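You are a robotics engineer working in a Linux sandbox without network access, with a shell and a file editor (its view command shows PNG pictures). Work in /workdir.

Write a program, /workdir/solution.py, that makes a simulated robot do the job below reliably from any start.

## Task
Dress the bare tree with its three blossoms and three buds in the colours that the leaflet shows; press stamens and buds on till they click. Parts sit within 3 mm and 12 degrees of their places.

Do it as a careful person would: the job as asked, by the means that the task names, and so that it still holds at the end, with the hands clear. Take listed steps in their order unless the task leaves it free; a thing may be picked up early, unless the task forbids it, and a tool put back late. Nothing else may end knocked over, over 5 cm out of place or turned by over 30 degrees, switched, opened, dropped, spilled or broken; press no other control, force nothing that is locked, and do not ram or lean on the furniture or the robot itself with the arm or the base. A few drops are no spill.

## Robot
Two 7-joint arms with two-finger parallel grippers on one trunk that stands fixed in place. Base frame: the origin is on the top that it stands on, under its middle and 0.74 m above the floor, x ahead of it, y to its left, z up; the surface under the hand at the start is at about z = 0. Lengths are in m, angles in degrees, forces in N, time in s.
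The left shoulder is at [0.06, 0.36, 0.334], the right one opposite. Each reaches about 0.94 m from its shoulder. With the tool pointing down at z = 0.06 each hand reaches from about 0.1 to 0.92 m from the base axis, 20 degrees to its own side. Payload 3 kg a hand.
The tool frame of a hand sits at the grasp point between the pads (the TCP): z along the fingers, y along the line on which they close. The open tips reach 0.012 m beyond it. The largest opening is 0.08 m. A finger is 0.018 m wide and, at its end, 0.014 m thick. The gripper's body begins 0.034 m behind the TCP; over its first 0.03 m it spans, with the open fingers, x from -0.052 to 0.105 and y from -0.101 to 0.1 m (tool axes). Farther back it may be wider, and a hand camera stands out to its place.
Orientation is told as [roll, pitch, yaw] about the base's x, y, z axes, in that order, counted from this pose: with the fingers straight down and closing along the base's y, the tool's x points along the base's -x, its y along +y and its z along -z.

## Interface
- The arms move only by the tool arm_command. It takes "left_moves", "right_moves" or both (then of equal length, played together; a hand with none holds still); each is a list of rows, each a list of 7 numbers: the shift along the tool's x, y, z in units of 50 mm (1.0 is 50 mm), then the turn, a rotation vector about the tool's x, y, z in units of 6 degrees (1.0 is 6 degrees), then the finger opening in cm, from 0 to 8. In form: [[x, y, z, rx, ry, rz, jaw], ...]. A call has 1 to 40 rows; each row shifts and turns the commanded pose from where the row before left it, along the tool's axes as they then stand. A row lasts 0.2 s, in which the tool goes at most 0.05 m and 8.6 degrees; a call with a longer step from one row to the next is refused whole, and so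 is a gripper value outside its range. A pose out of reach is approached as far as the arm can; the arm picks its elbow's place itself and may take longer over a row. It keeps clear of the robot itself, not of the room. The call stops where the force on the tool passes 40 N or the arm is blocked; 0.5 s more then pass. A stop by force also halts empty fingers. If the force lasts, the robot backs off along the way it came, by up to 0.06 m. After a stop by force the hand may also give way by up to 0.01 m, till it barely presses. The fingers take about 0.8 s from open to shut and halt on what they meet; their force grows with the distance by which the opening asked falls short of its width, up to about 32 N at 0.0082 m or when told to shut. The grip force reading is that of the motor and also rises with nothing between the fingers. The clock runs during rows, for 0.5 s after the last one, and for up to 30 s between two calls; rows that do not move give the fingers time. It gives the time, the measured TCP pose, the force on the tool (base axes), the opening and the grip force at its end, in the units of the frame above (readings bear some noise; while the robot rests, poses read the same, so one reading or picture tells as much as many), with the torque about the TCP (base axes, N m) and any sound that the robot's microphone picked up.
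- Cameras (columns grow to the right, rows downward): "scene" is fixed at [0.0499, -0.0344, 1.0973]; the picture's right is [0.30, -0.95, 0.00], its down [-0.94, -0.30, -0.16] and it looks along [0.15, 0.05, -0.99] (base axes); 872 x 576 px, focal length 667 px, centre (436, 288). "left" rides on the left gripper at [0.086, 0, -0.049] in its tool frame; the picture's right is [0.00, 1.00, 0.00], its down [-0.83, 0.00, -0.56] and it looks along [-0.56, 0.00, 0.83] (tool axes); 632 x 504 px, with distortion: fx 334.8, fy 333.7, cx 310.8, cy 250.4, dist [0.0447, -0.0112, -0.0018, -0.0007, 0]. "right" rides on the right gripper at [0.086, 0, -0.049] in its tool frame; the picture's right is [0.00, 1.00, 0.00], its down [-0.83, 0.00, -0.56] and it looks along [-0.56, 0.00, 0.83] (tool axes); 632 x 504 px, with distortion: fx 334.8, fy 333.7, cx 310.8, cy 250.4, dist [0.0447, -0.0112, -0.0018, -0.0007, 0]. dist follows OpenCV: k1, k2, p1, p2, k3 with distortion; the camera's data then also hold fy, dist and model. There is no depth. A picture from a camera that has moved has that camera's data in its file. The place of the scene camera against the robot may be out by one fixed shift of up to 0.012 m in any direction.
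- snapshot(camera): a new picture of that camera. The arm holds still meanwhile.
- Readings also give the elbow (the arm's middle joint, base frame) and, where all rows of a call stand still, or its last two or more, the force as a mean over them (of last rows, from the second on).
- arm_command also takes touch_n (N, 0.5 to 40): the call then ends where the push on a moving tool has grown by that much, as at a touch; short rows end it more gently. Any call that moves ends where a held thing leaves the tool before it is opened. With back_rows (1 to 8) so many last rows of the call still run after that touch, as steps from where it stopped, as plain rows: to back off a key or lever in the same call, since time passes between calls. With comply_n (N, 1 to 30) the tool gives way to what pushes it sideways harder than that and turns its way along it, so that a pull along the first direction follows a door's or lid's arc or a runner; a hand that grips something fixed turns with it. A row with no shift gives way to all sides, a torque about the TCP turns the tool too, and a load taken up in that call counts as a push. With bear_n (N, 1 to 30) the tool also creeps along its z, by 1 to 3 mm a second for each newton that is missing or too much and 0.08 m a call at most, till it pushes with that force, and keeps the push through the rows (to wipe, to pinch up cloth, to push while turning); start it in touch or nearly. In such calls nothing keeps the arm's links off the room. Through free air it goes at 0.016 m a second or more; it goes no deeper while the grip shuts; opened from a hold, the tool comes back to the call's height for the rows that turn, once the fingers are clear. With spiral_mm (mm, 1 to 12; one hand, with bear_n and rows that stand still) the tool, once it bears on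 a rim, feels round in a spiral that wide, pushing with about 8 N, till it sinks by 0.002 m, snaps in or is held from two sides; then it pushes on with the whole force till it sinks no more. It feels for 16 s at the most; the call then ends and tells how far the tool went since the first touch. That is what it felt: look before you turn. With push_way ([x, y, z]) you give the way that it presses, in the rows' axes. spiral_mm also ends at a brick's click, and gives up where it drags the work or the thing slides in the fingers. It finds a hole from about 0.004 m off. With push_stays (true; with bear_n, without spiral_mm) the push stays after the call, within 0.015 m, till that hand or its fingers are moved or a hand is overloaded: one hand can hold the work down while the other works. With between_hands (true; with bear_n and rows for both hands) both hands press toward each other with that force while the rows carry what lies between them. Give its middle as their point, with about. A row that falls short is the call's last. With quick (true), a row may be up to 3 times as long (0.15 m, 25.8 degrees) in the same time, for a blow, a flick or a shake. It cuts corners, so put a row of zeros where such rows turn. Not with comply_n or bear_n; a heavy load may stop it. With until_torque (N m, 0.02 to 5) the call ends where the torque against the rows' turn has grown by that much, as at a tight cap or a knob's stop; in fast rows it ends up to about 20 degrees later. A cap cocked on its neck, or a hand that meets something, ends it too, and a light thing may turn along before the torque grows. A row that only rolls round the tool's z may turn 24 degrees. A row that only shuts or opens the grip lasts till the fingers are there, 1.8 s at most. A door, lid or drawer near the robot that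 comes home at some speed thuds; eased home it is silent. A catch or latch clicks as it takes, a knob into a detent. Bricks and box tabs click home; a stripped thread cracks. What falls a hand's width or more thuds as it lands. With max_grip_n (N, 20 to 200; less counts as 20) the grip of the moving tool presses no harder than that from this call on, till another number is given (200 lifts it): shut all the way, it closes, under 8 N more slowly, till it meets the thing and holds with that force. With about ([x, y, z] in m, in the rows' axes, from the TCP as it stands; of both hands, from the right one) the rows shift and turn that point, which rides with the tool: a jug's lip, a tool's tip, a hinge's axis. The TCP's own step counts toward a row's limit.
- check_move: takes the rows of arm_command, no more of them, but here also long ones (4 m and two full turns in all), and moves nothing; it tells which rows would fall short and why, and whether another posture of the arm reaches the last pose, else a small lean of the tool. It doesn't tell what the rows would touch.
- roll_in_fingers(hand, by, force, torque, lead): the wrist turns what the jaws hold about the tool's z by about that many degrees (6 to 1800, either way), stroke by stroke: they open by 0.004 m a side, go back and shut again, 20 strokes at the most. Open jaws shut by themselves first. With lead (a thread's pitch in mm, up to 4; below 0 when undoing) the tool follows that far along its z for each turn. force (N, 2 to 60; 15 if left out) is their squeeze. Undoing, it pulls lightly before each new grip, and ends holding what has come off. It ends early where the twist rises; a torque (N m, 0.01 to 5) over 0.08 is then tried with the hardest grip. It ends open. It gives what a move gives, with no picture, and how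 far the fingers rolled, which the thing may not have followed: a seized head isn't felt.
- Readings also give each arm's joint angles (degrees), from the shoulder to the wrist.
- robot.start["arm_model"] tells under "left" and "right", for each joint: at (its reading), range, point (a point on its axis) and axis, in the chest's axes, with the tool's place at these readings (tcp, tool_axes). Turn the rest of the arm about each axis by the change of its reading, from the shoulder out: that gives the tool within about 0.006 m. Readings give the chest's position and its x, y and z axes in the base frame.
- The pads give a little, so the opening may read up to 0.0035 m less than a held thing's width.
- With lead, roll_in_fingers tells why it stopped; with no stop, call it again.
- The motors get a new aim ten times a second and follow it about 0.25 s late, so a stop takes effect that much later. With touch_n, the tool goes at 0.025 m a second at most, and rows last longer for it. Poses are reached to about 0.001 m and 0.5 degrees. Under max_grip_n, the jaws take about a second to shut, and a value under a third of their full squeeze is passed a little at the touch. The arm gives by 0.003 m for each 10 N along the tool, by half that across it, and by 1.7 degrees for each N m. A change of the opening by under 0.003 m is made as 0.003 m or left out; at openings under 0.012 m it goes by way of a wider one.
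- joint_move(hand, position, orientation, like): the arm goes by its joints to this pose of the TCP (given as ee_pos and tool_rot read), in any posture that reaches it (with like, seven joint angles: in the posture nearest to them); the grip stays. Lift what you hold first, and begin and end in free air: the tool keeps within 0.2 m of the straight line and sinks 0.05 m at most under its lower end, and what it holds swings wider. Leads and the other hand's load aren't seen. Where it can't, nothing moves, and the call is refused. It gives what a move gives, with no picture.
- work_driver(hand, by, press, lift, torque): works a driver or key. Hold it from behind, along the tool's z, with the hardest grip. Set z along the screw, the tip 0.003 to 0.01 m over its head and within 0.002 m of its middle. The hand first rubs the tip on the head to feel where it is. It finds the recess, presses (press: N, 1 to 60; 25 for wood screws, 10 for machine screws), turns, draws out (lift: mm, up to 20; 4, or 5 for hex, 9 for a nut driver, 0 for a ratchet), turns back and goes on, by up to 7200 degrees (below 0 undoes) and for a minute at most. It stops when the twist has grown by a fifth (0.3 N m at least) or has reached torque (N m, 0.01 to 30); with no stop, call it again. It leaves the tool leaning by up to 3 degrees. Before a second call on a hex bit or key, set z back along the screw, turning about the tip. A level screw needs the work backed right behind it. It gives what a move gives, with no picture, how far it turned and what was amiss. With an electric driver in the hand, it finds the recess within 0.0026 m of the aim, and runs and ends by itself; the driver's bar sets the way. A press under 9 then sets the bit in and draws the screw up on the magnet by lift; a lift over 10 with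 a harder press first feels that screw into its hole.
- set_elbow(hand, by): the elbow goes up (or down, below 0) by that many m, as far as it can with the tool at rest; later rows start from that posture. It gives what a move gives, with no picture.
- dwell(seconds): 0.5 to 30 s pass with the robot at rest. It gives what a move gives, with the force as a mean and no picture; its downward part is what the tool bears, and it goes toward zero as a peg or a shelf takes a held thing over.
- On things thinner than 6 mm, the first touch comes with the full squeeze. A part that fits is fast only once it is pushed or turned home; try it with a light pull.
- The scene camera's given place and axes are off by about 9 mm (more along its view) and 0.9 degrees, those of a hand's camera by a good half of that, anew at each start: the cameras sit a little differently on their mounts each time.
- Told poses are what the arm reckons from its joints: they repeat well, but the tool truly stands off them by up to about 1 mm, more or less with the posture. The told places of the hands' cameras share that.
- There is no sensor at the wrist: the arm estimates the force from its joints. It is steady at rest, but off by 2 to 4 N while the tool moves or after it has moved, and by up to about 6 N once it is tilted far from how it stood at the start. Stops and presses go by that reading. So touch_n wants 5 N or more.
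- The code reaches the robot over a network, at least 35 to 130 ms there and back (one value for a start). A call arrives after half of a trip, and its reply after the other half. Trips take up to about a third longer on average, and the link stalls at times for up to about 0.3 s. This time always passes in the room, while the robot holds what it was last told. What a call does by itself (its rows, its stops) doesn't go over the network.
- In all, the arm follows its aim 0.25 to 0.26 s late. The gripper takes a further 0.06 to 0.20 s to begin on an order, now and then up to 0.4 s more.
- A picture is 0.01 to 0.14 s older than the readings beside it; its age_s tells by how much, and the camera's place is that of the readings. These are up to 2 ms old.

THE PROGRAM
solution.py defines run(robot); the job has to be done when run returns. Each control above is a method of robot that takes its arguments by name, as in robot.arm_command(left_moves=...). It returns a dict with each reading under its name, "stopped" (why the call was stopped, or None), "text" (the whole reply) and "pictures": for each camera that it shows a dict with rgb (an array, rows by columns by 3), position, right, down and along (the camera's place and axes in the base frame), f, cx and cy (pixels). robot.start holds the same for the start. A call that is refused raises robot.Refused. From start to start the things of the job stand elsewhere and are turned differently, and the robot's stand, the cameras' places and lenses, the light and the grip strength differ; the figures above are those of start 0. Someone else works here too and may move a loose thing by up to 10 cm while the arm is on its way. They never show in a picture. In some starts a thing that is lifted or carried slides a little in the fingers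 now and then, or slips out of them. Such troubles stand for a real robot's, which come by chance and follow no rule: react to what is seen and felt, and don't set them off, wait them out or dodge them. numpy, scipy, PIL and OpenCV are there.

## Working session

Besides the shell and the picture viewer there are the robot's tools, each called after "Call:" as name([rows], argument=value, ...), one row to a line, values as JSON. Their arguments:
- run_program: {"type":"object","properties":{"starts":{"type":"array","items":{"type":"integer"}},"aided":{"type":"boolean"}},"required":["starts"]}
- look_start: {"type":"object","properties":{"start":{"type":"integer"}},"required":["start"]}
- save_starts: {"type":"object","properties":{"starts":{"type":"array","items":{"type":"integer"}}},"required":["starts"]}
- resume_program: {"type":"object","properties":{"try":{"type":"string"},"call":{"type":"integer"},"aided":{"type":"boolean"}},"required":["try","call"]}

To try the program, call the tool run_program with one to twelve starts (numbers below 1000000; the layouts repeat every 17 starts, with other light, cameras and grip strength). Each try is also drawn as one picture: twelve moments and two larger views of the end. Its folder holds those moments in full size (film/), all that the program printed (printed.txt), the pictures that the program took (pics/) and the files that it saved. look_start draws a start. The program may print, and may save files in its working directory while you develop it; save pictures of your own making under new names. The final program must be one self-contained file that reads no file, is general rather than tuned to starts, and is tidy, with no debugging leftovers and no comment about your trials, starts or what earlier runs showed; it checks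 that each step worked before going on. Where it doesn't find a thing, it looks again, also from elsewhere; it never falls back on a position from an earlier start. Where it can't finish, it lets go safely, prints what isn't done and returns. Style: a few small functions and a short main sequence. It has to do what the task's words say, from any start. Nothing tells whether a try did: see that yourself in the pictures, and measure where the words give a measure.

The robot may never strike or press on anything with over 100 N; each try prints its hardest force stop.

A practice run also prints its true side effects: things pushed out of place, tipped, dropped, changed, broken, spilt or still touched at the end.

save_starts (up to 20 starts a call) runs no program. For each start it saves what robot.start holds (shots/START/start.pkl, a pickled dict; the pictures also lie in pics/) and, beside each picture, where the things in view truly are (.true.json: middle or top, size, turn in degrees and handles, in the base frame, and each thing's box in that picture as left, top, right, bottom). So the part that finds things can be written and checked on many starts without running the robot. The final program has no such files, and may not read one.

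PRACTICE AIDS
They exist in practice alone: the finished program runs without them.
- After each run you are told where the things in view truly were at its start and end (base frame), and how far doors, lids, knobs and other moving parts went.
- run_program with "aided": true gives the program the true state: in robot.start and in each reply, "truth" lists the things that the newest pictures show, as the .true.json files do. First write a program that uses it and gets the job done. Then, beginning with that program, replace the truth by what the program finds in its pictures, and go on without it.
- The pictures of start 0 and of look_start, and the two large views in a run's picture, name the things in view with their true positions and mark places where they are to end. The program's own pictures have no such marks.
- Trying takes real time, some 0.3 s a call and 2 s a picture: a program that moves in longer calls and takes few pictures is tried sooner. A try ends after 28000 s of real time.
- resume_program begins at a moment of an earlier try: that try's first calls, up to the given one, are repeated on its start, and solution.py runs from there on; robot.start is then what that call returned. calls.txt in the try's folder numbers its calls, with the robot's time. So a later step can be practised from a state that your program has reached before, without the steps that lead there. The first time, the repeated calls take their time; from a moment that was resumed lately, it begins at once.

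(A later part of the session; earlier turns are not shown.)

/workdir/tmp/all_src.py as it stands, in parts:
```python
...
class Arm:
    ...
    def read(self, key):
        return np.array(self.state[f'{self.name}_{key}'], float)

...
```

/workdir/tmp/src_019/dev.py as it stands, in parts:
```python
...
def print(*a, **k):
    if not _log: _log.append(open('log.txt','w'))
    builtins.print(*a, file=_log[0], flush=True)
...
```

Call:
run_program(starts=[0,7,4,5], aided=true)

```text
start 0: the program ran to its end; ended at 938 s after 583 calls; force stops 0; side effects: none; picture: runs/020_start0/film.png
truly, at the start (base frame, m): large petal ring middle [0.392, 0.259, 0.014], turned 5.0 degrees; small petal ring middle [0.302, 0.036, 0.017], turned 83.0 degrees; large petal ring middle [0.478, -0.055, 0.018], turned 115.0 degrees; small petal ring middle [0.14, 0.071, 0.008], turned 23.0 degrees; large petal ring middle [0.429, 0.133, 0.018], turned 166.0 degrees; small petal ring middle [0.562, 0.155, 0.008], turned 114.0 degrees; stamen middle [0.123, -0.262, 0.007], turned 11.0 degrees; flower bud middle [0.529, -0.405, 0.011], turned -162.0 degrees; stamen middle [0.451, -0.305, 0.016], turned -102.0 degrees; flower bud middle [0.495, -0.285, 0.019], turned -97.0 degrees; stamen middle [0.525, -0.151, 0.007], turned 2.0 degrees; flower bud middle [0.28, -0.31, 0.019], turned 138.0 degrees; blossom tree leaflet middle [0.63, -0.13, 0.133], turned -90.0 degrees; bare tree middle [0.322, -0.13, 0.087], turned -90.0 degrees; grey project board middle [0.35, -0.13, 0.005], turned -90.0 degrees
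truly, at the end (base frame, m): large petal ring middle [0.298, -0.037, 0.122], turned -118.0 degrees; small petal ring middle [0.299, -0.038, 0.13], turned 126.0 degrees; large petal ring middle [0.284, -0.126, 0.136], turned 166.0 degrees; small petal ring middle [0.284, -0.126, 0.144], turned -47.0 degrees; large petal ring middle [0.29, -0.213, 0.116], turned -174.0 degrees; small petal ring middle [0.29, -0.214, 0.124], turned 54.0 degrees; stamen middle [0.284, -0.125, 0.156], turned 134.0 degrees; flower bud middle [0.364, -0.071, 0.159], turned -125.0 degrees; stamen middle [0.298, -0.037, 0.142], turned -55.0 degrees; flower bud middle [0.36, -0.237, 0.151], turned -105.0 degrees; stamen middle [0.29, -0.213, 0.136], turned -93.0 degrees; flower bud middle [0.36, -0.163, 0.171], turned -86.0 degrees

start 7: the program ran to its end; ended at 999 s after 610 calls; force stops 0; side effects: none; picture: runs/020_start7/film.png
truly, at the start (base frame, m): large petal ring middle [0.453, 0.378, 0.009], turned 158.0 degrees; small petal ring middle [0.316, 0.317, 0.017], turned 170.0 degrees; large petal ring middle [0.37, 0.153, 0.018], turned -13.0 degrees; small petal ring middle [0.263, 0.145, 0.017], turned -8.0 degrees; large petal ring middle [0.187, 0.17, 0.018], turned -62.0 degrees; small petal ring middle [0.221, 0.251, 0.017], turned -45.0 degrees; stamen middle [0.421, -0.207, 0.016], turned -57.0 degrees; flower bud middle [0.326, -0.296, 0.02], turned -37.0 degrees; stamen middle [0.133, -0.146, 0.007], turned 117.0 degrees; flower bud middle [0.369, -0.215, 0.02], turned -169.0 degrees; stamen middle [0.17, -0.144, 0.016], turned -154.0 degrees; flower bud middle [0.427, -0.058, 0.02], turned -142.0 degrees; blossom tree leaflet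 middle [0.577, -0.041, 0.133], turned -89.0 degrees; bare tree middle [0.272, -0.03, 0.087], turned -90.0 degrees; grey project board middle [0.3, -0.03, 0.005], turned -90.0 degrees
truly, at the end (base frame, m): large petal ring middle [0.248, 0.062, 0.122], turned 68.0 degrees; small petal ring middle [0.248, 0.062, 0.13], turned 110.0 degrees; large petal ring middle [0.234, -0.026, 0.136], turned -3.0 degrees; small petal ring middle [0.234, -0.026, 0.144], turned -48.0 degrees; large petal ring middle [0.24, -0.114, 0.116], turned -82.0 degrees; small petal ring middle [0.241, -0.114, 0.124], turned -95.0 degrees; stamen middle [0.248, 0.062, 0.142], turned 175.0 degrees; flower bud middle [0.314, 0.028, 0.159], turned 35.0 degrees; stamen middle [0.24, -0.114, 0.136], turned 145.0 degrees; flower bud middle [0.31, -0.064, 0.171], turned 48.0 degrees; stamen middle [0.234, -0.026, 0.156], turned -117.0 degrees; flower bud middle [0.31, -0.138, 0.151], turned -13.0 degrees

start 4: the program ran to its end; ended at 1060 s after 624 calls; force stops 0; side effects: none; picture: runs/020_start4/film.png
truly, at the start (base frame, m): large petal ring middle [0.477, 0.269, 0.018], turned -166.0 degrees; small petal ring middle [0.19, 0.207, 0.011], turned 49.0 degrees; large petal ring middle [0.471, 0.156, 0.018], turned 113.0 degrees; small petal ring middle [0.346, 0.459, 0.012], turned -46.0 degrees; large petal ring middle [0.192, 0.304, 0.015], turned 147.0 degrees; small petal ring middle [0.28, 0.262, 0.017], turned -38.0 degrees; stamen middle [0.297, -0.292, 0.016], turned -118.0 degrees; flower bud middle [0.52, -0.053, 0.01], turned 0.0 degrees; stamen middle [0.187, -0.147, 0.007], turned 112.0 degrees; flower bud middle [0.21, -0.308,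 0.019], turned 110.0 degrees; stamen middle [0.224, 0.011, 0.016], turned -130.0 degrees; flower bud middle [0.172, -0.204, 0.011], turned -7.0 degrees; blossom tree leaflet middle [0.63, 0.07, 0.133], turned -90.0 degrees
truly, at the end (base frame, m): large petal ring middle [0.298, 0.16, 0.122], turned -175.0 degrees; small petal ring middle [0.298, 0.16, 0.13], turned 48.0 degrees; large petal ring middle [0.285, 0.072, 0.136], turned 104.0 degrees; small petal ring middle [0.284, 0.072, 0.144], turned 57.0 degrees; large petal ring middle [0.291, -0.016, 0.116], turned -175.0 degrees; small petal ring middle [0.291, -0.016, 0.124], turned -137.0 degrees; stamen middle [0.298, 0.16, 0.142], turned -15.0 degrees; flower bud middle [0.361, -0.039, 0.151], turned -124.0 degrees; stamen middle [0.285, 0.072, 0.156], turned 105.0 degrees; flower bud middle [0.361, 0.035, 0.171], turned 62.0 degrees; stamen middle [0.291, -0.016, 0.136], turned 36.0 degrees; flower bud middle [0.364, 0.127, 0.159], turned -37.0 degrees

start 5: the program ran to its end; ended at 888 s after 541 calls; force stops 0; side effects: none; picture: runs/020_start5/film.png
truly, at the start (base frame, m): large petal ring middle [0.35, 0.18, 0.018], turned -90.0 degrees; small petal ring middle [0.24, 0.308, 0.017], turned -72.0 degrees; large petal ring middle [0.292, 0.411, 0.009], turned 98.0 degrees; small petal ring middle [0.437, 0.081, 0.017], turned 94.0 degrees; large petal ring middle [0.173, -0.13, 0.009], turned 44.0 degrees; small petal ring middle [0.396, 0.401, 0.008], turned -108.0 degrees; stamen middle [0.402, -0.201, 0.016], turned 5.0 degrees; flower bud middle [0.426, -0.121, 0.02], turned -44.0 degrees; stamen middle [0.474, -0.29, 0.016], turned 180.0 degrees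; flower bud middle [0.266, -0.401, 0.02], turned 166.0 degrees; stamen middle [0.38, -0.426, 0.007], turned 148.0 degrees; flower bud middle [0.268, -0.349, 0.02], turned -40.0 degrees; blossom tree leaflet middle [0.632, 0.017, 0.133], turned -90.0 degrees; grey project board middle [0.35, -0.03, 0.005], turned -90.0 degrees; bare tree middle [0.322, -0.03, 0.087], turned -90.0 degrees
truly, at the end (base frame, m): large petal ring middle [0.297, 0.062, 0.122], turned -39.0 degrees; small petal ring middle [0.297, 0.061, 0.13], turned -71.0 degrees; large petal ring middle [0.283, -0.027, 0.136], turned 58.0 degrees; small petal ring middle [0.283, -0.027, 0.144], turned 63.0 degrees; large petal ring middle [0.288, -0.115, 0.116], turned 174.0 degrees; small petal ring middle [0.287, -0.115, 0.124], turned -139.0 degrees; stamen middle [0.287, -0.115, 0.136], turned -50.0 degrees; flower bud middle [0.363, 0.026, 0.159], turned -49.0 degrees; stamen middle [0.282, -0.027, 0.156], turned 56.0 degrees; flower bud middle [0.358, -0.066, 0.171], turned 105.0 degrees; stamen middle [0.297, 0.061, 0.142], turned 43.0 degrees; flower bud middle [0.357, -0.14, 0.151], turned 14.0 degrees
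```

```bash
cd /workdir; cat > sm.py <<'E'
import sys,glob,re
for f in sorted(glob.glob('runs/'+sys.argv[1]+'*/log.txt')):
    L=open(f).read().split('\n'); n=0; ev=[]
    for l in L:
        m=re.match(r'   \[(\d+)\]',l)
        if m: n=int(m[1])
        if l.startswith('TROUBLE'): ev.append(f'{n}: {l[8:]}')
        if 'REFUSED' in l: ev.append(f'{n}: refused')
        if re.search('HEARD (?!snap)',l): ev.append(f'{n}: '+l[l.index('HEARD'):])
        if 'passed its limit' in l or 'blocked' in l or 'fell short' in l: ev.append(f'{n}: '+l[l.index('stopped'):][:70] if 'stopped' in l else l[-70:])
        if l.startswith('NOT DONE') and l!='NOT DONE []': ev.append(l)
    c=lambda w:sum(l.startswith(w) for l in L)
    print(f[5:-8],'grips',c('GRIP'),'spirals',c('  spiral'),'|',' | '.join(ev[:int(sys.argv[2]) if sys.argv[2:] else 14]))
E
python sm.py 020; ls runs/020_start5; grep -h -E '^  (spiral|depth)' runs/020_start5/log.txt | cut -c1-120
```

```text
020_start0 grips 29 spirals 8 | 56: the pink large ring has slipped out of the fingers | 239: refused | 360: the yellow stamen has slipped out of the fingers | 430: refused | 471: the fingers missed the pink bud
020_start4 grips 26 spirals 6 | 327: no hand can take the yellow stamen | 331: no hand can take the yellow stamen | 335: no hand can take the yellow stamen | 339: no hand can take the yellow stamen | 343: no hand can take the yellow stamen | 347: no hand can take the yellow stamen | 352: no hand can take the yellow stamen | 357: no hand can take the yellow stamen | 362: no hand can take the yellow stamen | 366: no hand can take the yellow stamen | 370: no hand can take the yellow stamen | 374: no hand can take the yellow stamen | 378: no hand can take the yellow stamen | 382: no hand can take the yellow stamen
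020_start5 grips 26 spirals 2 | 486: the fingers missed the pink bud | 499: the fingers missed the pink bud
020_start7 grips 30 spirals 6 | 247: the fingers missed the yellow stamen | 306: no hand can take the yellow stamen | 308: refused | 309: refused | 310: refused | 310: the right arm finds no free way
D.pkl
calls.txt
film
film.png
log.txt
pics
printed.txt
solution.py
world
  depth [ 0.6 -0.4  1.3] [0.1 0.  1.6]
  depth [-0.4 -0.1 -0.2] [-0.4 -0.1  1.4]
  depth [ 0.7 -0.1 -1.2] [0.1 1.1 0.6]
  depth [-0.1  0.3 -0.6] [-0.1 -0.2  0.1]
  depth [ 0.2 -0.1 -1.1] [ 0.4 -1.7 -0.6]
  depth [ 0.1  0.4 -1.2] [-1.1 -0.8 -0.5]
  depth [-0.4  0.   4.1] [-0.5 -0.6  0.6]
  spiral [-0.6 -0.9 -0.3] stopped in row 3 (right hand): it sank and bears again, or is held from two sides; the command
  depth [-0.4  0.1  3.1] [-1.7 -0.8 -0.5]
  spiral [-0.9  0.2 -1.8] stopped in row 3 (left hand): it sank and bears again, or is held from two sides; the commande
  depth [ 0.7  0.4 -0.1] [-0.1  0.2 -1.2]
  depth [-0.1  0.4  0.1] [ 0.   0.3 -0.3]
  depth [-0.4  0.6 -0.1] [-1.3 -0.6 -2.3]
  depth [-0.2  0.1 -0.3] [ 0.7 -0.7 -0.2]
```

```bash
cd /workdir && ls && wc -l src/*.py main.py && cat mk.sh && cat src/a_base.py
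```

```text
aim_test.py
base.py
cal.py
ed.py
exp1.py
exp2.py
exp3.py
exp4.py
exp5.py
exp6.py
exp7.py
exp8.py
fn.sh
geo.py
jm.py
lg.sh
lib.py
main.py
mk.sh
mont.py
pics
plan_test.py
runs
sheet.py
shots
show.py
sm.py
solution.py
src
start0
t.py
tmp
  323 src/a_base.py
  191 src/b_fit.py
   57 src/c_scene.py
  197 src/d_parts.py
   51 src/dev.py
  249 src/e_world.py
  168 src/f_look.py
  201 src/g_grip.py
  128 src/h_mount.py
  130 main.py
 1695 total
#!/bin/bash
cat src/[a-z]_*.py src/dev.py $1 > solution.py
[ -n "$2" ] && echo "RESUME = '/workdir/runs/$2.pkl'" >> solution.py
python -c "import ast;ast.parse(open('solution.py').read())" && wc -l solution.py
"""Dress the blossom tree as its leaflet shows.

The hand cameras survey the table, read the leaflet and are calibrated on the pot's gravel.
Each part is then stood upright on a free spot if need be, gripped from above, measured in
the fingers and put on its peg; stamens and buds are pressed till they click.
Lengths are in metres and angles in degrees.
"""
import functools
import itertools
from dataclasses import dataclass, replace

import cv2
import numpy as np
from scipy.optimize import least_squares
from scipy.sparse.csgraph import dijkstra
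from scipy.spatial.transform import Rotation

UP = np.array([0.0, 0.0, 1.0])
TOOL_DOWN = np.diag([-1.0, 1.0, -1.0])
CAMERA_AT = np.array([0.086, 0.0, -0.049])
CAMERA_LOOKS = np.array([-0.5625, 0.0, 0.8268])
TIP = 0.012


class Trouble(Exception):
    """A step did not work out; the caller looks again and tries anew."""


class Upset(Trouble):
    """The tree or something else that stands in the way is not where it was."""


# ---------------------------------------------------------------- geometry

def unit(v):
    v = np.asarray(v, float)
    return v / np.linalg.norm(v, axis=-1, keepdims=True)


def length(v):
    return np.linalg.norm(v, axis=-1)


def angle(a, b):
    return np.degrees(np.arccos(np.clip(np.sum(unit(a) * unit(b), -1), -1, 1)))


def heading(v):
    return np.degrees(np.arctan2(v[..., 1], v[..., 0]))


def wrap(degrees, period=360):
    return (degrees + period / 2) % period - period / 2


def turn(axis, degrees):
    return Rotation.from_rotvec(np.multiply.outer(np.radians(degrees), axis)).as_matrix()


def attitude(yaw, pitch=0.0, roll=0.0):
    """Tool axes; a positive pitch raises the camera's side of the hand."""
    angles = np.stack(np.broadcast_arrays(roll, pitch, yaw), -1)
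    return Rotation.from_euler('xyz', angles, degrees=True).as_matrix() @ TOOL_DOWN


def turn_onto(old, new):
    """The shortest turn from one direction to another."""
    return turn(unit(np.cross(old, new) + [1e-9, 0, 0]), angle(old, new))


def frame_along(axis):
    return turn_onto(UP, axis)


def grid(*values):
    return np.stack(np.meshgrid(*values, indexing='ij'), -1).astype(float)


def table(*values):
    return grid(*values).reshape(-1, len(values))


def span(half, step):
    return step * np.arange(-round(half / step), round(half / step) + 1)


@dataclass
class Pose:
    """A place and its axes (as columns), or a stack of them."""
    p: np.ndarray
    R: np.ndarray

    def __getitem__(self, index):
        return Pose(self.p[index], self.R[index])

    def outer(self, points):
        return np.asarray(points) @ np.swapaxes(self.R, -1, -2) + self.p[..., None, :]

    def moved(self, change):
        """Shifted by change[:3] and turned by the rotation vector change[3:], in its own axes."""
        return Pose(self.at(change[:3]), self.R @ Rotation.from_rotvec(change[3:6]).as_matrix())

    def at(self, point):
        return self.p + self.R @ np.asarray(point, float)

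    def inner(self, points):
        return (points - self.p) @ self.R

    def __matmul__(self, other):
        return Pose(self.p + (self.R @ other.p[..., None])[..., 0], self.R @ other.R)

    @property
    def inverse(self):
        back = np.swapaxes(self.R, -1, -2)
        return Pose(-(back @ self.p[..., None])[..., 0], back)

    @property
    def axis(self):
        return self.R[..., 2]

    def shifted(self, by):
        return Pose(self.p + by, self.R)

    def backed(self, distance):
        return self.shifted(-distance * self.axis)


def stack(poses):
    return Pose(np.array([a.p for a in poses]), np.array([a.R for a in poses]))


def aimed_at(target, distance, R):
    """The tool pose with these axes whose camera sees the target from that far."""
    return Pose(target - np.asarray(distance)[..., None] * (R @ CAMERA_LOOKS) - R @ CAMERA_AT, R)


class Picture:
    """One picture with its camera; `mount` corrects the told place and axes of that camera."""

    def __init__(self, data, mount=np.zeros(6), gains=1):
        self.rgb = cv2.GaussianBlur(np.asarray(data['rgb'], np.float32), (0, 0), 0.6) * gains
        self.focus = np.array([data['f'], data.get('fy', data['f'])])
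        self.middle = np.array([data['cx'], data['cy']])
        self.dist = np.array(data.get('dist', np.zeros(5)), float)
        axes = np.column_stack([data['right'], data['down'], data['along']])
        self.told = Pose(np.array(data['position']), Rotation.from_matrix(axes).as_matrix())
        self.camera = self.told.moved(mount)

    def project(self, points):
        q = self.camera.inner(np.asarray(points))
        x, y = np.moveaxis(np.clip(q[..., :2] / np.maximum(q[..., 2:], 1e-3), -1.6, 1.6), -1, 0)
        r, (k1, k2, p1, p2, k3) = x * x + y * y, self.dist
        gain = 1 + r * (k1 + r * (k2 + r * k3))
        bent = [x * gain + 2 * p1 * x * y + p2 * (r + 2 * x * x), y * gain + p1 * (r + 2 * y * y) + 2 * p2 * x * y]
        return np.stack(bent, -1) * self.focus + self.middle

    def bearings(self, pixels):
        """Rays through the pixels, in the camera's axes."""
        flat = (np.asarray(pixels, float).reshape(-1, 1, 2) - self.middle) / self.focus
        flat = cv2.undistortPoints(flat, np.eye(3), self.dist)[:, 0]
        return np.c_[flat, np.ones(len(flat))]

    def meet(self, bearings, height):
        rays = bearings @ self.camera.R.T
        return self.camera.p + rays * ((height - self.camera.p[2]) / np.minimum(rays[:, 2:], -1e-3))

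    def on_level(self, pixels, height):
        return self.meet(self.bearings(pixels), height)

    def shows(self, pixels, margin=2):
        return np.all((pixels > margin) & (pixels < np.array(self.rgb.shape[1::-1]) - 1 - margin), -1)

    def sample(self, points):
        """The colours at a two-dimensional array of places."""
        return lookup(self.rgb, self.project(points))


def lookup(image, pixels):
    return cv2.remap(image, pixels.astype(np.float32), None, cv2.INTER_LINEAR, borderMode=cv2.BORDER_REPLICATE)


# ---------------------------------------------------------------- arms

class Chain:
    """The joints of one arm, from the robot's own model; all methods take stacks."""

    def __init__(self, start, name):
        model = start['arm_model'][name]
        chest = Pose(np.array(start['chest position']), np.array(start['chest axes']).T)
        self.rest = np.array(model['at'])
        self.low, self.high = np.array(model['range']).T
        self.middle = (self.low + self.high) / 2
        self.points = chest.outer(model['point'])
        self.axes = unit(model['axis']) @ chest.R.T
        self.tool = Pose(chest.at(model['tcp']), chest.R @ np.array(model['tool_axes']).T)
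        self.shoulder = self.points[0]
        self.sense = np.sign(self.axes[0, 2])

    def forward(self, joints):
        """Joint places, joint axes and tool poses."""
        R, shift, points, axes = np.tile(np.eye(3), (len(joints), 1, 1)), np.zeros((len(joints), 3)), [], []
        for point, axis, change in zip(self.points, self.axes, (joints - self.rest).T):
            points.append(R @ point + shift)
            axes.append(R @ axis)
            R = R @ turn(axis, change)
            shift = points[-1] - R @ point
        return np.stack(points, 1), np.stack(axes, 1), Pose(R @ self.tool.p + shift, R @ self.tool.R)

    def guess(self, poses):
        bearing = heading(poses.backed(0.2).p - self.shoulder)
        twist = self.sense * (bearing - heading(poses.R[..., 1]) + 90)
        joints = np.tile([0.0, 5, 0, 135, 0, 45, 0], (len(bearing), 1))
        joints[:, 0], joints[:, 6] = self.sense * bearing, self.middle[6] + wrap(twist - self.middle[6])
        return joints

    def solve(self, poses, seed=None):
        """Joint angles with the elbow up and away from the limits, and whether they reach."""
        joints = self.guess(poses) if seed is None else np.array(np.broadcast_to(seed, (len(poses.p), 7)))
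        tidy = np.array([0, 0, 1.0, 0, 0.4, 0, 0]) * 1e-4
        for step in range(40):
            points, axes, tool = self.forward(joints)
            twist = Rotation.from_matrix(poses.R @ tool.R.transpose(0, 2, 1)).as_rotvec()
            miss = np.c_[poses.p - tool.p, 0.3 * twist]
            slope = np.concatenate([np.cross(axes, tool.p[:, None] - points), 0.3 * axes], 2)
            over = joints - np.clip(joints, self.low + 12, self.high - 12)
            limit, ease = 2e-3 * (over != 0), 1.0 if step < 30 else 0.01
            stiff = ease * (tidy + limit) + 1e-3
            pull = (slope @ miss[..., None])[..., 0] - ease * np.radians(tidy * joints + limit * over)
            normal = slope @ slope.transpose(0, 2, 1) + stiff[:, None] * np.eye(7)
            change = np.degrees(np.linalg.solve(normal, pull[..., None])[..., 0])
            change /= np.maximum(1, abs(change).max(1, keepdims=True) / 20)
            joints = np.clip(joints + change, self.low + 3, self.high - 3)
        return joints, length(miss) < 0.001


class Arm:
    """Commands for one hand. `state` is the newest reply, which both arms share."""

    def __init__(self, robot, name, state):
        self.robot, self.name, self.state = robot, name, state
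        self.chain = Chain(robot.start, name)
        self.side = np.sign(self.chain.shoulder[1])
        self.aim, self.jaw, self.load, self.clicked = self.pose, self.width, None, False
        self.mount, self.gains, self.dead_ends = np.zeros(6), 1, []
        self.parking = Pose(np.array([0.4, 0.4 * self.side, 0.62]), attitude(0))
        self.parked_joints = self.chain.solve(stack([self.parking]))[0]

    def read(self, key):
        return np.array(self.state[f'{self.name}_{key}'], float)

    @property
    def pose(self):
        return Pose(self.read('ee_pos'), attitude(*self.read('tool_rot')[::-1]))

    @property
    def joints(self):
        return self.read('joint angles')

    @property
    def width(self):
        return float(self.read('width'))

    @property
    def push(self):
        return self.read('ft_force')[2]

    @property
    def holding(self):
        return self.load is not None and self.jaw == 0 and self.width > 0.008

    def arrived(self, goal):
        now = self.pose
        return length(now.p - goal.p) < 0.004 and max(angle(now.R.T, goal.R.T)) < 3

    def note(self, reply, goal):
        self.state.update(reply)
        self.clicked |= any(word in str(reply.get('heard')) for word in ('snap', 'click'))
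        self.aim = goal if not reply['stopped'] and self.arrived(goal) else self.pose

    def command(self, rows, goal, **options):
        moves = [[*map(float, row), float(np.clip(self.jaw * 100, 0, 8))] for row in rows]
        self.note(self.robot.arm_command(**{f'{self.name}_moves': moves}, **options), goal)

    def glide(self, goal, step=0.012, **options):
        """Move along a straight line; tells whether the tool got there."""
        start = self.aim
        twist = Rotation.from_matrix(start.R.T @ goal.R).as_rotvec(degrees=True)
        count = int(np.clip(np.ceil(max(length(goal.p - start.p) / step, length(twist) / 4)), 1, 40))
        rows = []
        for i in range(count):
            R = start.R @ Rotation.from_rotvec(twist * i / count, degrees=True).as_matrix()
            rows.append([*(R.T @ (goal.p - start.p) / count / 0.05), *(twist / count / 6)])
        self.command(rows, goal, **options)
        return not self.state['stopped'] and self.arrived(goal)

    def swing(self, goal, joints):
        """Move by the joints; tells whether the robot took the order."""
        angles = Rotation.from_matrix(goal.R @ TOOL_DOWN).as_euler('xyz', degrees=True)
        try:
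            reply = self.robot.joint_move(hand=self.name, position=goal.p.tolist(),
                                          orientation=angles.tolist(), like=joints.tolist())
        except self.robot.Refused:
            return False
        self.note(reply, goal)
        if self.load and not self.holding:
            raise Trouble(f'the {self.load} has slipped out of the fingers')
        if reply['stopped'] or not self.arrived(goal):
            raise Upset(f'the {self.name} arm stopped on its way')
        return True

    def set_jaw(self, width):
        self.jaw = width
        self.command([np.zeros(6)], self.aim)

    def snap(self):
        return self.robot.snapshot(camera=self.name)['pictures'][self.name]

    def develop(self, shot):
        return Picture(shot, self.mount, self.gains)

    def look(self):
        return self.develop(self.snap())
```

```bash
cd /workdir && cat main.py src/dev.py src/e_world.py
```

```text
# ---------------------------------------------------------------- the job

ATTEMPTS = 14


def rise(world):
    """Both hands go straight up, clear of everything on the table."""
    for arm in world.arms:
        if arm.pose.p[2] < 0.25:
            arm.glide(Pose(np.r_[arm.pose.p[:2], 0.27], arm.pose.R), 0.01, touch_n=10)


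def set_up(world):
    """Find the tree, the leaflet and the parts; gives the jobs."""
    for arm in world.arms:
        arm.glide(arm.aim.shifted(max(0.4 - arm.aim.p[2], 0) * UP), 0.04)
    shots = find_tree(world)
    close = [picture for arm in world.arms[::-1] for picture in study_tree(world, arm)]
    world.board = find_board(developed(shots), world.pot)
    world.panel = find_panel(developed(shots) + close, world.pot)
    list_loose(world, developed(shots))
    return read_leaflet(world)


def take_stock(world):
    """Find everything afresh after an upset."""
    rise(world)
    shots = find_tree(world)
    for arm in world.arms:
        if visit(world, arm, Pose(world.pot.p + 0.2 * UP, attitude(heading(world.pot.p - arm.chain.shoulder) / 2))):
            pot = track(arm.look(), world.pot, world.marks)
            world.pot = level_pose(*pot.p, heading(pot.R[:, 0]))
            break
    world.panel = find_panel(developed(shots), world.pot) or world.panel
    list_loose(world, developed(shots))


def awkwardness(world, part):
    """Least for the part that was handled last; before that, for the one with most room around it."""
    if world.focus is not None:
        return length(part.middle - world.focus)
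    return -min(solid.distance(part.middle) for solid in world.obstacles(world.arms[0], but=part))


def locate(world, job):
    """A measured loose part for the job, looking closely and searching afresh as needed."""
    shifts = list(SHIFTS)
    for _ in range(12):
        doubtful = [part for part in world.loose if not part.sure and part.kind.family == job.kind.family]
        part = min(filter(job.fits, world.loose), key=lambda part: awkwardness(world, part), default=None)
        if part and part.sure:
            return part
        if part:
            world.focus = part.middle
            inspect(world, part)
        elif shifts:
            list_loose(world, developed(survey(world, shifts.pop(0))))
        elif doubtful:
            inspect(world, doubtful[0])
    raise Trouble(f'no {job.colour} {job.kind.name} is to be found')


def advance(world, job):
    """Take the job's part once, and put it on its peg or else where it is better to take."""
    finishers = [arm for arm in world.arms if ways_to_peg(world, arm, job)]
    for arm in world.arms:
        if arm.holding:
            put_down(world, arm, finishers)
    part = locate(world, job)
    grip = best_grip(world, part, finishers)
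    if not grip:
        part.sure = False
        raise Trouble(f'no hand can take the {part}')
    print('GRIP', part, part.pose.p, part.pose.axis, grip.arm.name, 'regrips', grip.regrips, 'cost', round(grip.cost))
    take(world, part, grip)
    if grip.regrips == 0:
        mount(world, grip.arm, job)
        world.done.append(job)


def dress(world, job):
    """Work at one job till it is done or the attempts are used up."""
    world.focus = None
    for arm in world.arms:
        arm.dead_ends.clear()
    for _ in range(ATTEMPTS):
        try:
            note_losses(world)
            if world.upset:
                take_stock(world)
                world.upset = False
            advance(world, job)
        except Trouble as trouble:
            print(f'TROUBLE {trouble}')
            world.upset |= isinstance(trouble, Upset)
        if job in world.done:
            return


def clear_hands(world):
    """Put down what is still held and take both hands away."""
    for arm, _ in itertools.product(world.arms, range(3)):
        try:
            note_losses(world)
            if arm.holding:
                put_down(world, arm, world.arms)
            park(world, arm)
        except Trouble as trouble:
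            print(f'TROUBLE {trouble}')
            rise(world)


def run(robot):
    robot = Spy(robot)
    state = dict(robot.start)
    world = World([Arm(robot, name, state) for name in ('left', 'right')])
    try:
        jobs = restore(world) or set_up(world)
        print([str(p) for p in world.loose])
        for k, job in 2 * list(enumerate(jobs)):
            if job not in world.done and all(under in world.done for under in jobs[:k] if under.peg == job.peg):
                robot.tag = str(job)
                keep(robot, world, jobs)
                print('JOB', job)
                dress(world, job)
                print('RESULT', job, job in world.done)
        clear_hands(world)
        print('NOT DONE', [str(job) for job in jobs if job not in world.done])
    finally:
        robot.save()


import pickle, time
np.set_printoptions(suppress=True, precision=4, linewidth=200)
import builtins
_log=[]
def print(*a, **k):
    if not _log: _log.append(open('log.txt','w'))
    builtins.print(*a, file=_log[0], flush=True)
class Spy:
    def __init__(s, robot):
        s.r = robot; s.start = {**robot.start, 'arm_model': robot.start.get('arm_model') or pickle.load(open('/workdir/shots/%d/start.pkl' % (int(os.getcwd().split('start')[-1]) % 17), 'rb'))['arm_model']}; s.Refused = robot.Refused; s.D = []; s.n = 0; s.last = robot.start; s.tag=''; s.truth=robot.start.get('truth')
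    def __getattr__(s, name):
        f = getattr(s.r, name)
        def call(**kw):
            try: o = f(**kw)
            except s.Refused as e:
                s.n += 1; print(f'   [{s.n}] REFUSED', name, str(e)[:200], {k: np.round(v, 3).tolist() if k != 'hand' else v for k, v in kw.items() if 'moves' not in k}); raise
            s.n += 1
            if name == 'snapshot':
                h = kw['camera']; s.truth = o.get('truth')
                s.D.append(dict(n=s.n, h=h, pic=o['pictures'][h], truth=o.get('truth'), tag=s.tag, state={k: v for k, v in s.last.items() if k not in ('pictures', 'text', 'truth', 'arm_model')}))
            elif 't' in o:
                s.last = o
                h = kw.get('hand') or ('left' if 'left_moves' in kw else 'right')
                extra = ''
                if name == 'joint_move':
                    extra = f"err {np.linalg.norm(np.array(o[h+'_ee_pos'])-kw['position'])*1000:.1f} dq {np.abs(np.array(o[h+'_joint angles'])-kw['like']).max():.1f} J {np.round(o[h+'_joint angles']).astype(int).tolist()}"
                print(f"   [{s.n}] t={o['t']} {name[:5]} {h} {o[h+'_ee_pos']} {o[h+'_tool_rot']} F{o[h+'_ft_force']} w={o[h+'_width']} {extra} {(o['stopped'] or '')[:90]} {'HEARD '+str(o['heard']) if 'heard' in o else ''}")
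            return o
        return call
    def save(s): pickle.dump(s.D, open('D.pkl', 'wb'))

import os
RESUME = None
def _pose(p): return None if p is None else (p.p, p.R)
def _kind(n): return {k.name: k for k in (LARGE, SMALL, STAMEN, BUD)}[n]
def keep(robot, w, jobs):
    job = lambda j: (j.peg, j.kind.name, j.colour)
    d = dict(poses={k: _pose(getattr(w, k)) for k in ('pot', 'board', 'panel')}, seats=w.seats, marks=w.marks, jobs=[job(j) for j in jobs], done=[job(j) for j in w.done],
             loose=[(p.kind.name, p.colour, _pose(p.pose), p.sure) for p in w.loose], arms=[(a.mount, a.gains, _pose(a.aim), a.jaw) for a in w.arms])
    os.makedirs('world', exist_ok=True); pickle.dump(d, open(f'world/{robot.n}.pkl', 'wb')); print('KEPT', robot.n)
def restore(w, path=None):
    path = path or RESUME
    if not path: return None
    d = pickle.load(open(path, 'rb')); job = lambda j: Job(j[0], _kind(j[1]), j[2])
    for k, v in d['poses'].items(): setattr(w, k, Pose(*v))
    w.seats, w.marks, w.done = d['seats'], d['marks'], [job(j) for j in d['done']]
    w.loose = [Part(_kind(n), c, Pose(*p), s) for n, c, p, s in d['loose']]
    for a, (a.mount, a.gains, aim, a.jaw) in zip(w.arms, d['arms']): a.aim = Pose(*aim)
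    return [job(j) for j in d['jobs']]
# ---------------------------------------------------------------- room to move

def spheres(radius, *values):
    places = table(*values)
    return np.c_[places, np.full(len(places), radius)]


HAND = np.concatenate([
    spheres(0.010, [-0.016, 0, 0.016], span(0.092, 0.0115), [-0.044]),
    spheres(0.032, [0], span(0.072, 0.024), [-0.075]),
    spheres(0.006, [-0.046], span(0.039, 0.013), [-0.051, -0.066, -0.084]),
    spheres(0.018, [0.096], [-0.008, 0.008], [-0.057, -0.07]),
    spheres(0.018, [0.05, 0.072], [0], [-0.078]),
    spheres(0.052, [0], [0], [-0.125, -0.165, -0.205, -0.25, -0.3])])
FINGER = np.concatenate([
    spheres(0.0005, span(0.0085, 0.0085), [0.0005, 0.007, 0.0135], [0.0115, 0.003, -0.006]),
    spheres(0.002, span(0.009, 0.009), [0.004, 0.013, 0.024], [-0.015, -0.026])])

FOREARM = np.array([(0, 0, 0.056), (0, 0.04, 0.054), (0, 0.082, 0.052), (0.06, 0.09, 0.04), (0.12, 0.085, 0.04),
                    (0.18, 0.05, 0.048), (0.23, 0, 0.06), (0.3, 0, 0.062), (0.37, 0, 0.062)])


def hand_spheres(jaw, load=None):
    """Spheres (x, y, z, radius) in the tool's frame that stand for the hand and what it holds."""
    finger = FINGER + [0, jaw / 2, 0, 0]
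    carried = load.pose.outer(load.kind.body[::4]) if load else np.zeros((0, 3))
    return np.concatenate([HAND, finger, finger * [1, -1, 1, 1], np.c_[carried, np.full(len(carried), 0.0005)]])


@dataclass
class Solid:
    """A box of these half sizes, widened in its x and y by a radius; gaps from it count `ease` times."""
    pose: Pose
    half: tuple
    radius: float = 0.0
    ease: float = 1.0

    def distance(self, points):
        out = np.maximum(abs(self.pose.inner(points)) - self.half, 0)
        return np.hypot(np.maximum(np.hypot(out[..., 0], out[..., 1]) - self.radius, 0), out[..., 2])


def rod(start, end, radius):
    start, end = np.asarray(start), np.asarray(end)
    return Solid(Pose((start + end) / 2, frame_along(unit(end - start))), (0, 0, length(end - start) / 2), radius)


def block(pose, low, high):
    return Solid(pose @ Pose(np.add(low, high) / 2, np.eye(3)), np.subtract(high, low) / 2)


def part_solid(part, margin=0.002):
    kind = part.kind
    if part.sure:
        return rod(part.pose.at([0, 0, -margin]), part.pose.at([0, 0, kind.height + margin]), kind.radius + margin)
    return rod(part.middle - 0.014 * UP, part.middle + 0.014 * UP, max(kind.radius, kind.height / 2) + 0.005)


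def gaps(solids, places, radii):
    """For each row of spheres, the least distance from the solids; 0.03 stands for plenty."""
    middles = places.mean(1)
    reach = (length(places - middles[:, None]) + radii).max(1) + 0.03
    least = np.full(len(places), 0.03)
    for solid in solids:
        near = np.flatnonzero(solid.distance(middles) < reach)
        if len(near):
            least[near] = np.minimum(least[near], solid.ease * (solid.distance(places[near]) - radii).min(1))
    return least


def hand_gaps(solids, tools, hand):
    return gaps(solids, tools.outer(hand[:, :3]), hand[:, 3])


def link_gaps(solids, arm, joints):
    """The same for the forearm and the elbow at these joint angles."""
    points, axes, _ = arm.chain.forward(joints)
    along, aside = arm.chain.sense * axes[:, None, 4], arm.chain.sense * axes[:, None, 5]
    places = points[:, None, 5] - FOREARM[:, :1] * along + FOREARM[:, 1:2] * aside
    return gaps(solids, np.concatenate([places, points[:, None, 3]], 1), np.r_[FOREARM[:, 2], 0.115])


SEATS = np.array([(-0.022, 0.092, 0.067), (-0.036, 0.004, 0.081), (-0.030, -0.084, 0.061),
                  (0.044, 0.058, 0.097), (0.040, -0.034, 0.109), (0.040, -0.108, 0.089)])
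PEGS = [(0.0024, 0.026)] * 3 + [(0.0033, 0.009)] * 3
ORIGIN = Pose(np.zeros(3), np.eye(3))


class World:
    """What is known of the table: loose parts, jobs done, and the poses of pot, board and leaflet."""

    def __init__(self, arms):
        self.arms, self.loose, self.done, self.upset = arms, [], [], False
        self.pot = self.board = self.panel = self.focus = None
        self.seats, self.marks = SEATS, []
        self.chance = np.random.default_rng(0)

    def floor(self):
        board = [block(self.board, -BOARD_HALF - 0.02 * UP, BOARD_HALF)] if self.board else []
        return [block(ORIGIN, [-2, -2, -1], [2, 2, 0])] + board

    def level(self, places, margin=0.0):
        """The height of the gravel, the board or the table at these places."""
        tops = ((self.pot, GRAVEL_HALF), (self.board, BOARD_HALF))
        return np.max([pose.p[2] * (abs(pose.inner(places)) < half + margin)[..., :2].all(-1) for pose, half in tops], 0)

    def leaflet(self):
        return block(self.panel @ Pose(np.zeros(3), PAGE), [-0.09, -0.088, -0.2], [0.245, 0.34, 0.002])

    def tree(self):
        solids = [block(self.pot, [-0.065, -0.128, -0.05], [0.065, 0.128, -0.002])]
        for seat, (radius, height) in zip(self.pot.outer(SEATS), PEGS):
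            solids += [rod(self.pot.at([0, 0, 0.015]), seat - 0.022 * UP, 0.014),
                       rod(seat - 0.03 * UP, seat - 0.004 * UP, 0.032)]
        return solids

    def dressing(self, but=None):
        """The pegs and what is on them."""
        solids = [rod(seat, seat + (height + 0.003) * UP, radius + 0.004)
                  for k, (seat, (radius, height)) in enumerate(zip(self.pot.outer(SEATS), PEGS)) if k != but]
        return solids + [part_solid(self.seated(job)) for job in self.done if job.peg != but]

    def seated(self, job, pot=None):
        """The job's part as it is to sit."""
        place = (pot or self.pot).at(self.seats[job.peg] + job.kind.rise * UP)
        return Part(job.kind, job.colour, Pose(place, np.eye(3)), True)

    def robot(self, arm):
        """The post between the arms, and the zones that the robot keeps this arm out of while the other is parked."""
        zones = []
        for other in self.arms:
            foot = other.chain.shoulder * [1, 1, 0]
            zones += [rod(foot, foot + 0.1 * UP, 0.1), rod(foot, foot + 0.42 * UP, 0.093),
                      block(Pose(foot, np.eye(3)), [-0.16, -0.1, 0], [0.03, 0.1, 0.1])]
            if other is not arm:
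                points = other.chain.forward(other.parked_joints)[0][0]
                zones += [rod(points[1], points[3], 0.11), rod(points[3], points[5], 0.13),
                          rod(foot + 0.2 * UP, foot + 0.42 * UP, 0.125),
                          block(other.parking, [-0.12, -0.12, -0.3], [0.13, 0.12, 0.03])]
        post = [rod([0, 0, 0], [0, 0, 0.14], 0.075), rod([0, 0, 0], [-0.05, 0, 1.0], 0.04)]
        return post + [replace(zone, ease=3) for zone in zones]

    def obstacles(self, arm, but=None):
        """All but the floor; `but` is a loose part or the number of a peg to leave out."""
        solids = self.robot(arm) + [part_solid(part) for part in self.loose if part is not but]
        solids += self.tree() + self.dressing(but) if self.pot else [block(ORIGIN, [0.1, -1, 0], [1, 1, 0.2])]
        solids.append(self.leaflet() if self.panel else block(ORIGIN, [0.54, -1, 0], [1, 1, 0.27]))
        back, side = self.board.p[:2] + [0.37, -0.65] if self.board else (0.68, -0.56)
        return solids + [block(ORIGIN, [back, -2, 0], [2, 2, 2]), block(ORIGIN, [-2, -2, 0], [2, side, 2]),
                         block(ORIGIN, [-2, -2, 0], [-0.1, 2, 0.35])]

    def rest(self, picture, pixel):
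        """Where a loose part seen at this pixel would lie, or None where none can be seen."""
        place = picture.on_level(pixel, self.pot.p[2] + 0.009)[0]
        for _ in range(2):
            place = picture.on_level(pixel, self.level(place) + 0.009)[0]
        off = place - self.board.p
        ray = np.linspace(place + 0.004 * UP, picture.camera.p, 80)
        dressed = [part_solid(self.seated(job), 0.008) for job in self.done]
        hidden = any(solid.distance(ray).min() == 0 for solid in [self.leaflet(), *dressed])
        return place if place[0] > -0.1 and off[0] < 0.39 and -0.68 < off[1] < 0.6 and not hidden else None


def reachable(world, arm, legs, jaw, load=None, but=None):
    """For options that each pass through the poses of `legs`, a list of stacks.

    Gives the least gap to the obstacles, below naught for an option that will not do, and the
    joint angles at the first pose.
    """
    obstacles, floor, hand = world.obstacles(arm, but), world.floor(), hand_spheres(jaw, load)
    room, joints = np.full(len(legs[0].p), 0.03), np.zeros((len(legs[0].p), 7))
    for tools in legs[::-1]:
        alive = np.flatnonzero(room > 0)
        grounded = hand_gaps(floor, tools[alive], hand_spheres(jaw)) < 0.0005
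        room[alive] = np.minimum(room[alive], np.where(grounded, -1, hand_gaps(obstacles, tools[alive], hand)))
    alive, angles = np.flatnonzero(room > 0), None
    for k, tools in enumerate(legs if len(alive) else []):
        angles, reached = arm.chain.solve(tools[alive], angles)
        relaxed = (abs(angles[:, 2]) < 45) & (abs(angles[:, 4]) < 105) & (abs(angles[:, 6] - arm.chain.middle[6]) < 151.5)
        room[alive] = np.minimum(room[alive], np.where(reached & relaxed, link_gaps(obstacles + floor, arm, angles), -1))
        joints[alive] = angles if k == 0 else joints[alive]
    for dead_end in arm.dead_ends:
        room[abs(joints - dead_end).max(1) < 12] = -1
    return room, joints


def waypoints(world, arm, ends, margin):
    """Free poses above and about the two ends of a way, with their joints; the finer the margin, the more."""
    poses = [Pose(np.array([x, y * arm.side, 0.42]), attitude(0)) for x, y in ((0.42, 0.4), (0.45, 0.1))]
    for end, height in itertools.product(ends, (0.12, 0.18, 0.25, 0.33, 0.42)):
        out = (end.p - arm.chain.shoulder) * [1, 1, 0]
        place = end.p * [1, 1, 0] + unit(out) * max(0.34 - length(out), 0) + height * UP
        poses += [Pose(place, R) for R in (end.R, turn_onto(end.axis, -UP) @ end.R) if height > end.p[2] - 0.02]
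        for *shift, lean in world.chance.uniform([-1, -1, 0, 0], [1, 1, 2, 1], (round(0.05 / margin), 4)):
            poses.append(Pose(end.p + 0.3 * height * np.array(shift), turn(unit(world.chance.normal(size=3)), 20 * lean) @ end.R))
    room, joints = reachable(world, arm, [stack(poses)], max(arm.jaw, arm.width), arm.load)
    return stack(poses)[room > margin], joints[room > margin]


def passable(arm, solids, start, end, margin):
    """Whether the joints can go straight from one posture to another.

    The arm keeps the margin from all things, except near an end that is closer to them. The
    hand neither strays nor sags, and does not swing what it holds far round.
    """
    path = np.linspace(start, end, 8 + int(abs(end - start).sum() / 4))
    tools, hand = arm.chain.forward(path)[2], hand_spheres(max(arm.jaw, arm.width), arm.load)
    stray = length(tools.p - np.linspace(tools.p[0], tools.p[-1], len(path))).max()
    lowest = (tools.outer(hand[:, :3])[..., 2] - hand[:, 3]).min(1)
    swing = angle(tools.R[:, None, 2], tools.R[[0, -1], 2]).min(1).max()
    if stray > 0.17 or 1.1 * lowest.min() < lowest[[0, -1]].min() - 0.005 or (arm.load and swing > 45):
        return False
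    room = np.minimum(hand_gaps(solids, tools, hand), link_gaps(solids, arm, path))
    near_end = [room[k] - 0.002 + 0.1 * length(tools.p - tools.p[k]) for k in (0, -1)]
    return (room >= np.minimum(np.min(near_end, 0), margin)).all()


def next_step(costs, clear, here):
    """The first step of the cheapest chain of clear steps from this node to the last one, or None."""
    while True:
        route, onward = [here], dijkstra(costs, indices=len(costs) - 1, return_predecessors=True)[1]
        while onward[route[-1]] >= 0:
            route.append(onward[route[-1]])
        blocked = next((step for step in zip(route, route[1:]) if not clear(*step)), None)
        if not blocked:
            return route[1] if route[1:] else None
        costs[blocked] = costs[blocked[::-1]] = np.inf


def travel(world, arm, goal, joints):
    """Take the hand to a pose by the shortest way through waypoints that touches nothing."""
    solids = world.obstacles(arm) + world.floor()
    for margin in (0.012, 0.006, 0.002):
        poses, angles = waypoints(world, arm, [arm.pose, goal], margin)
        poses, angles = [*poses, arm.pose, goal], np.vstack([angles, arm.joints, joints])
        clear = functools.cache(lambda a, b: passable(arm, solids, angles[a], angles[b], margin))
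        here, costs, refusals = len(angles) - 2, length(angles[:, None] - angles) + 10, 0
        while refusals < 2 and (step := next_step(costs, clear, here)) is not None:
            if arm.swing(poses[step], angles[step]):
                here = step
            else:
                long, refusals = costs[here] > 0.6 * costs[here, step], refusals + 1
                costs[here, long] = costs[long, here] = np.inf
        if here == len(angles) - 1:
            return
    arm.dead_ends.append(joints)
    raise Trouble(f'the {arm.name} arm finds no free way')
```

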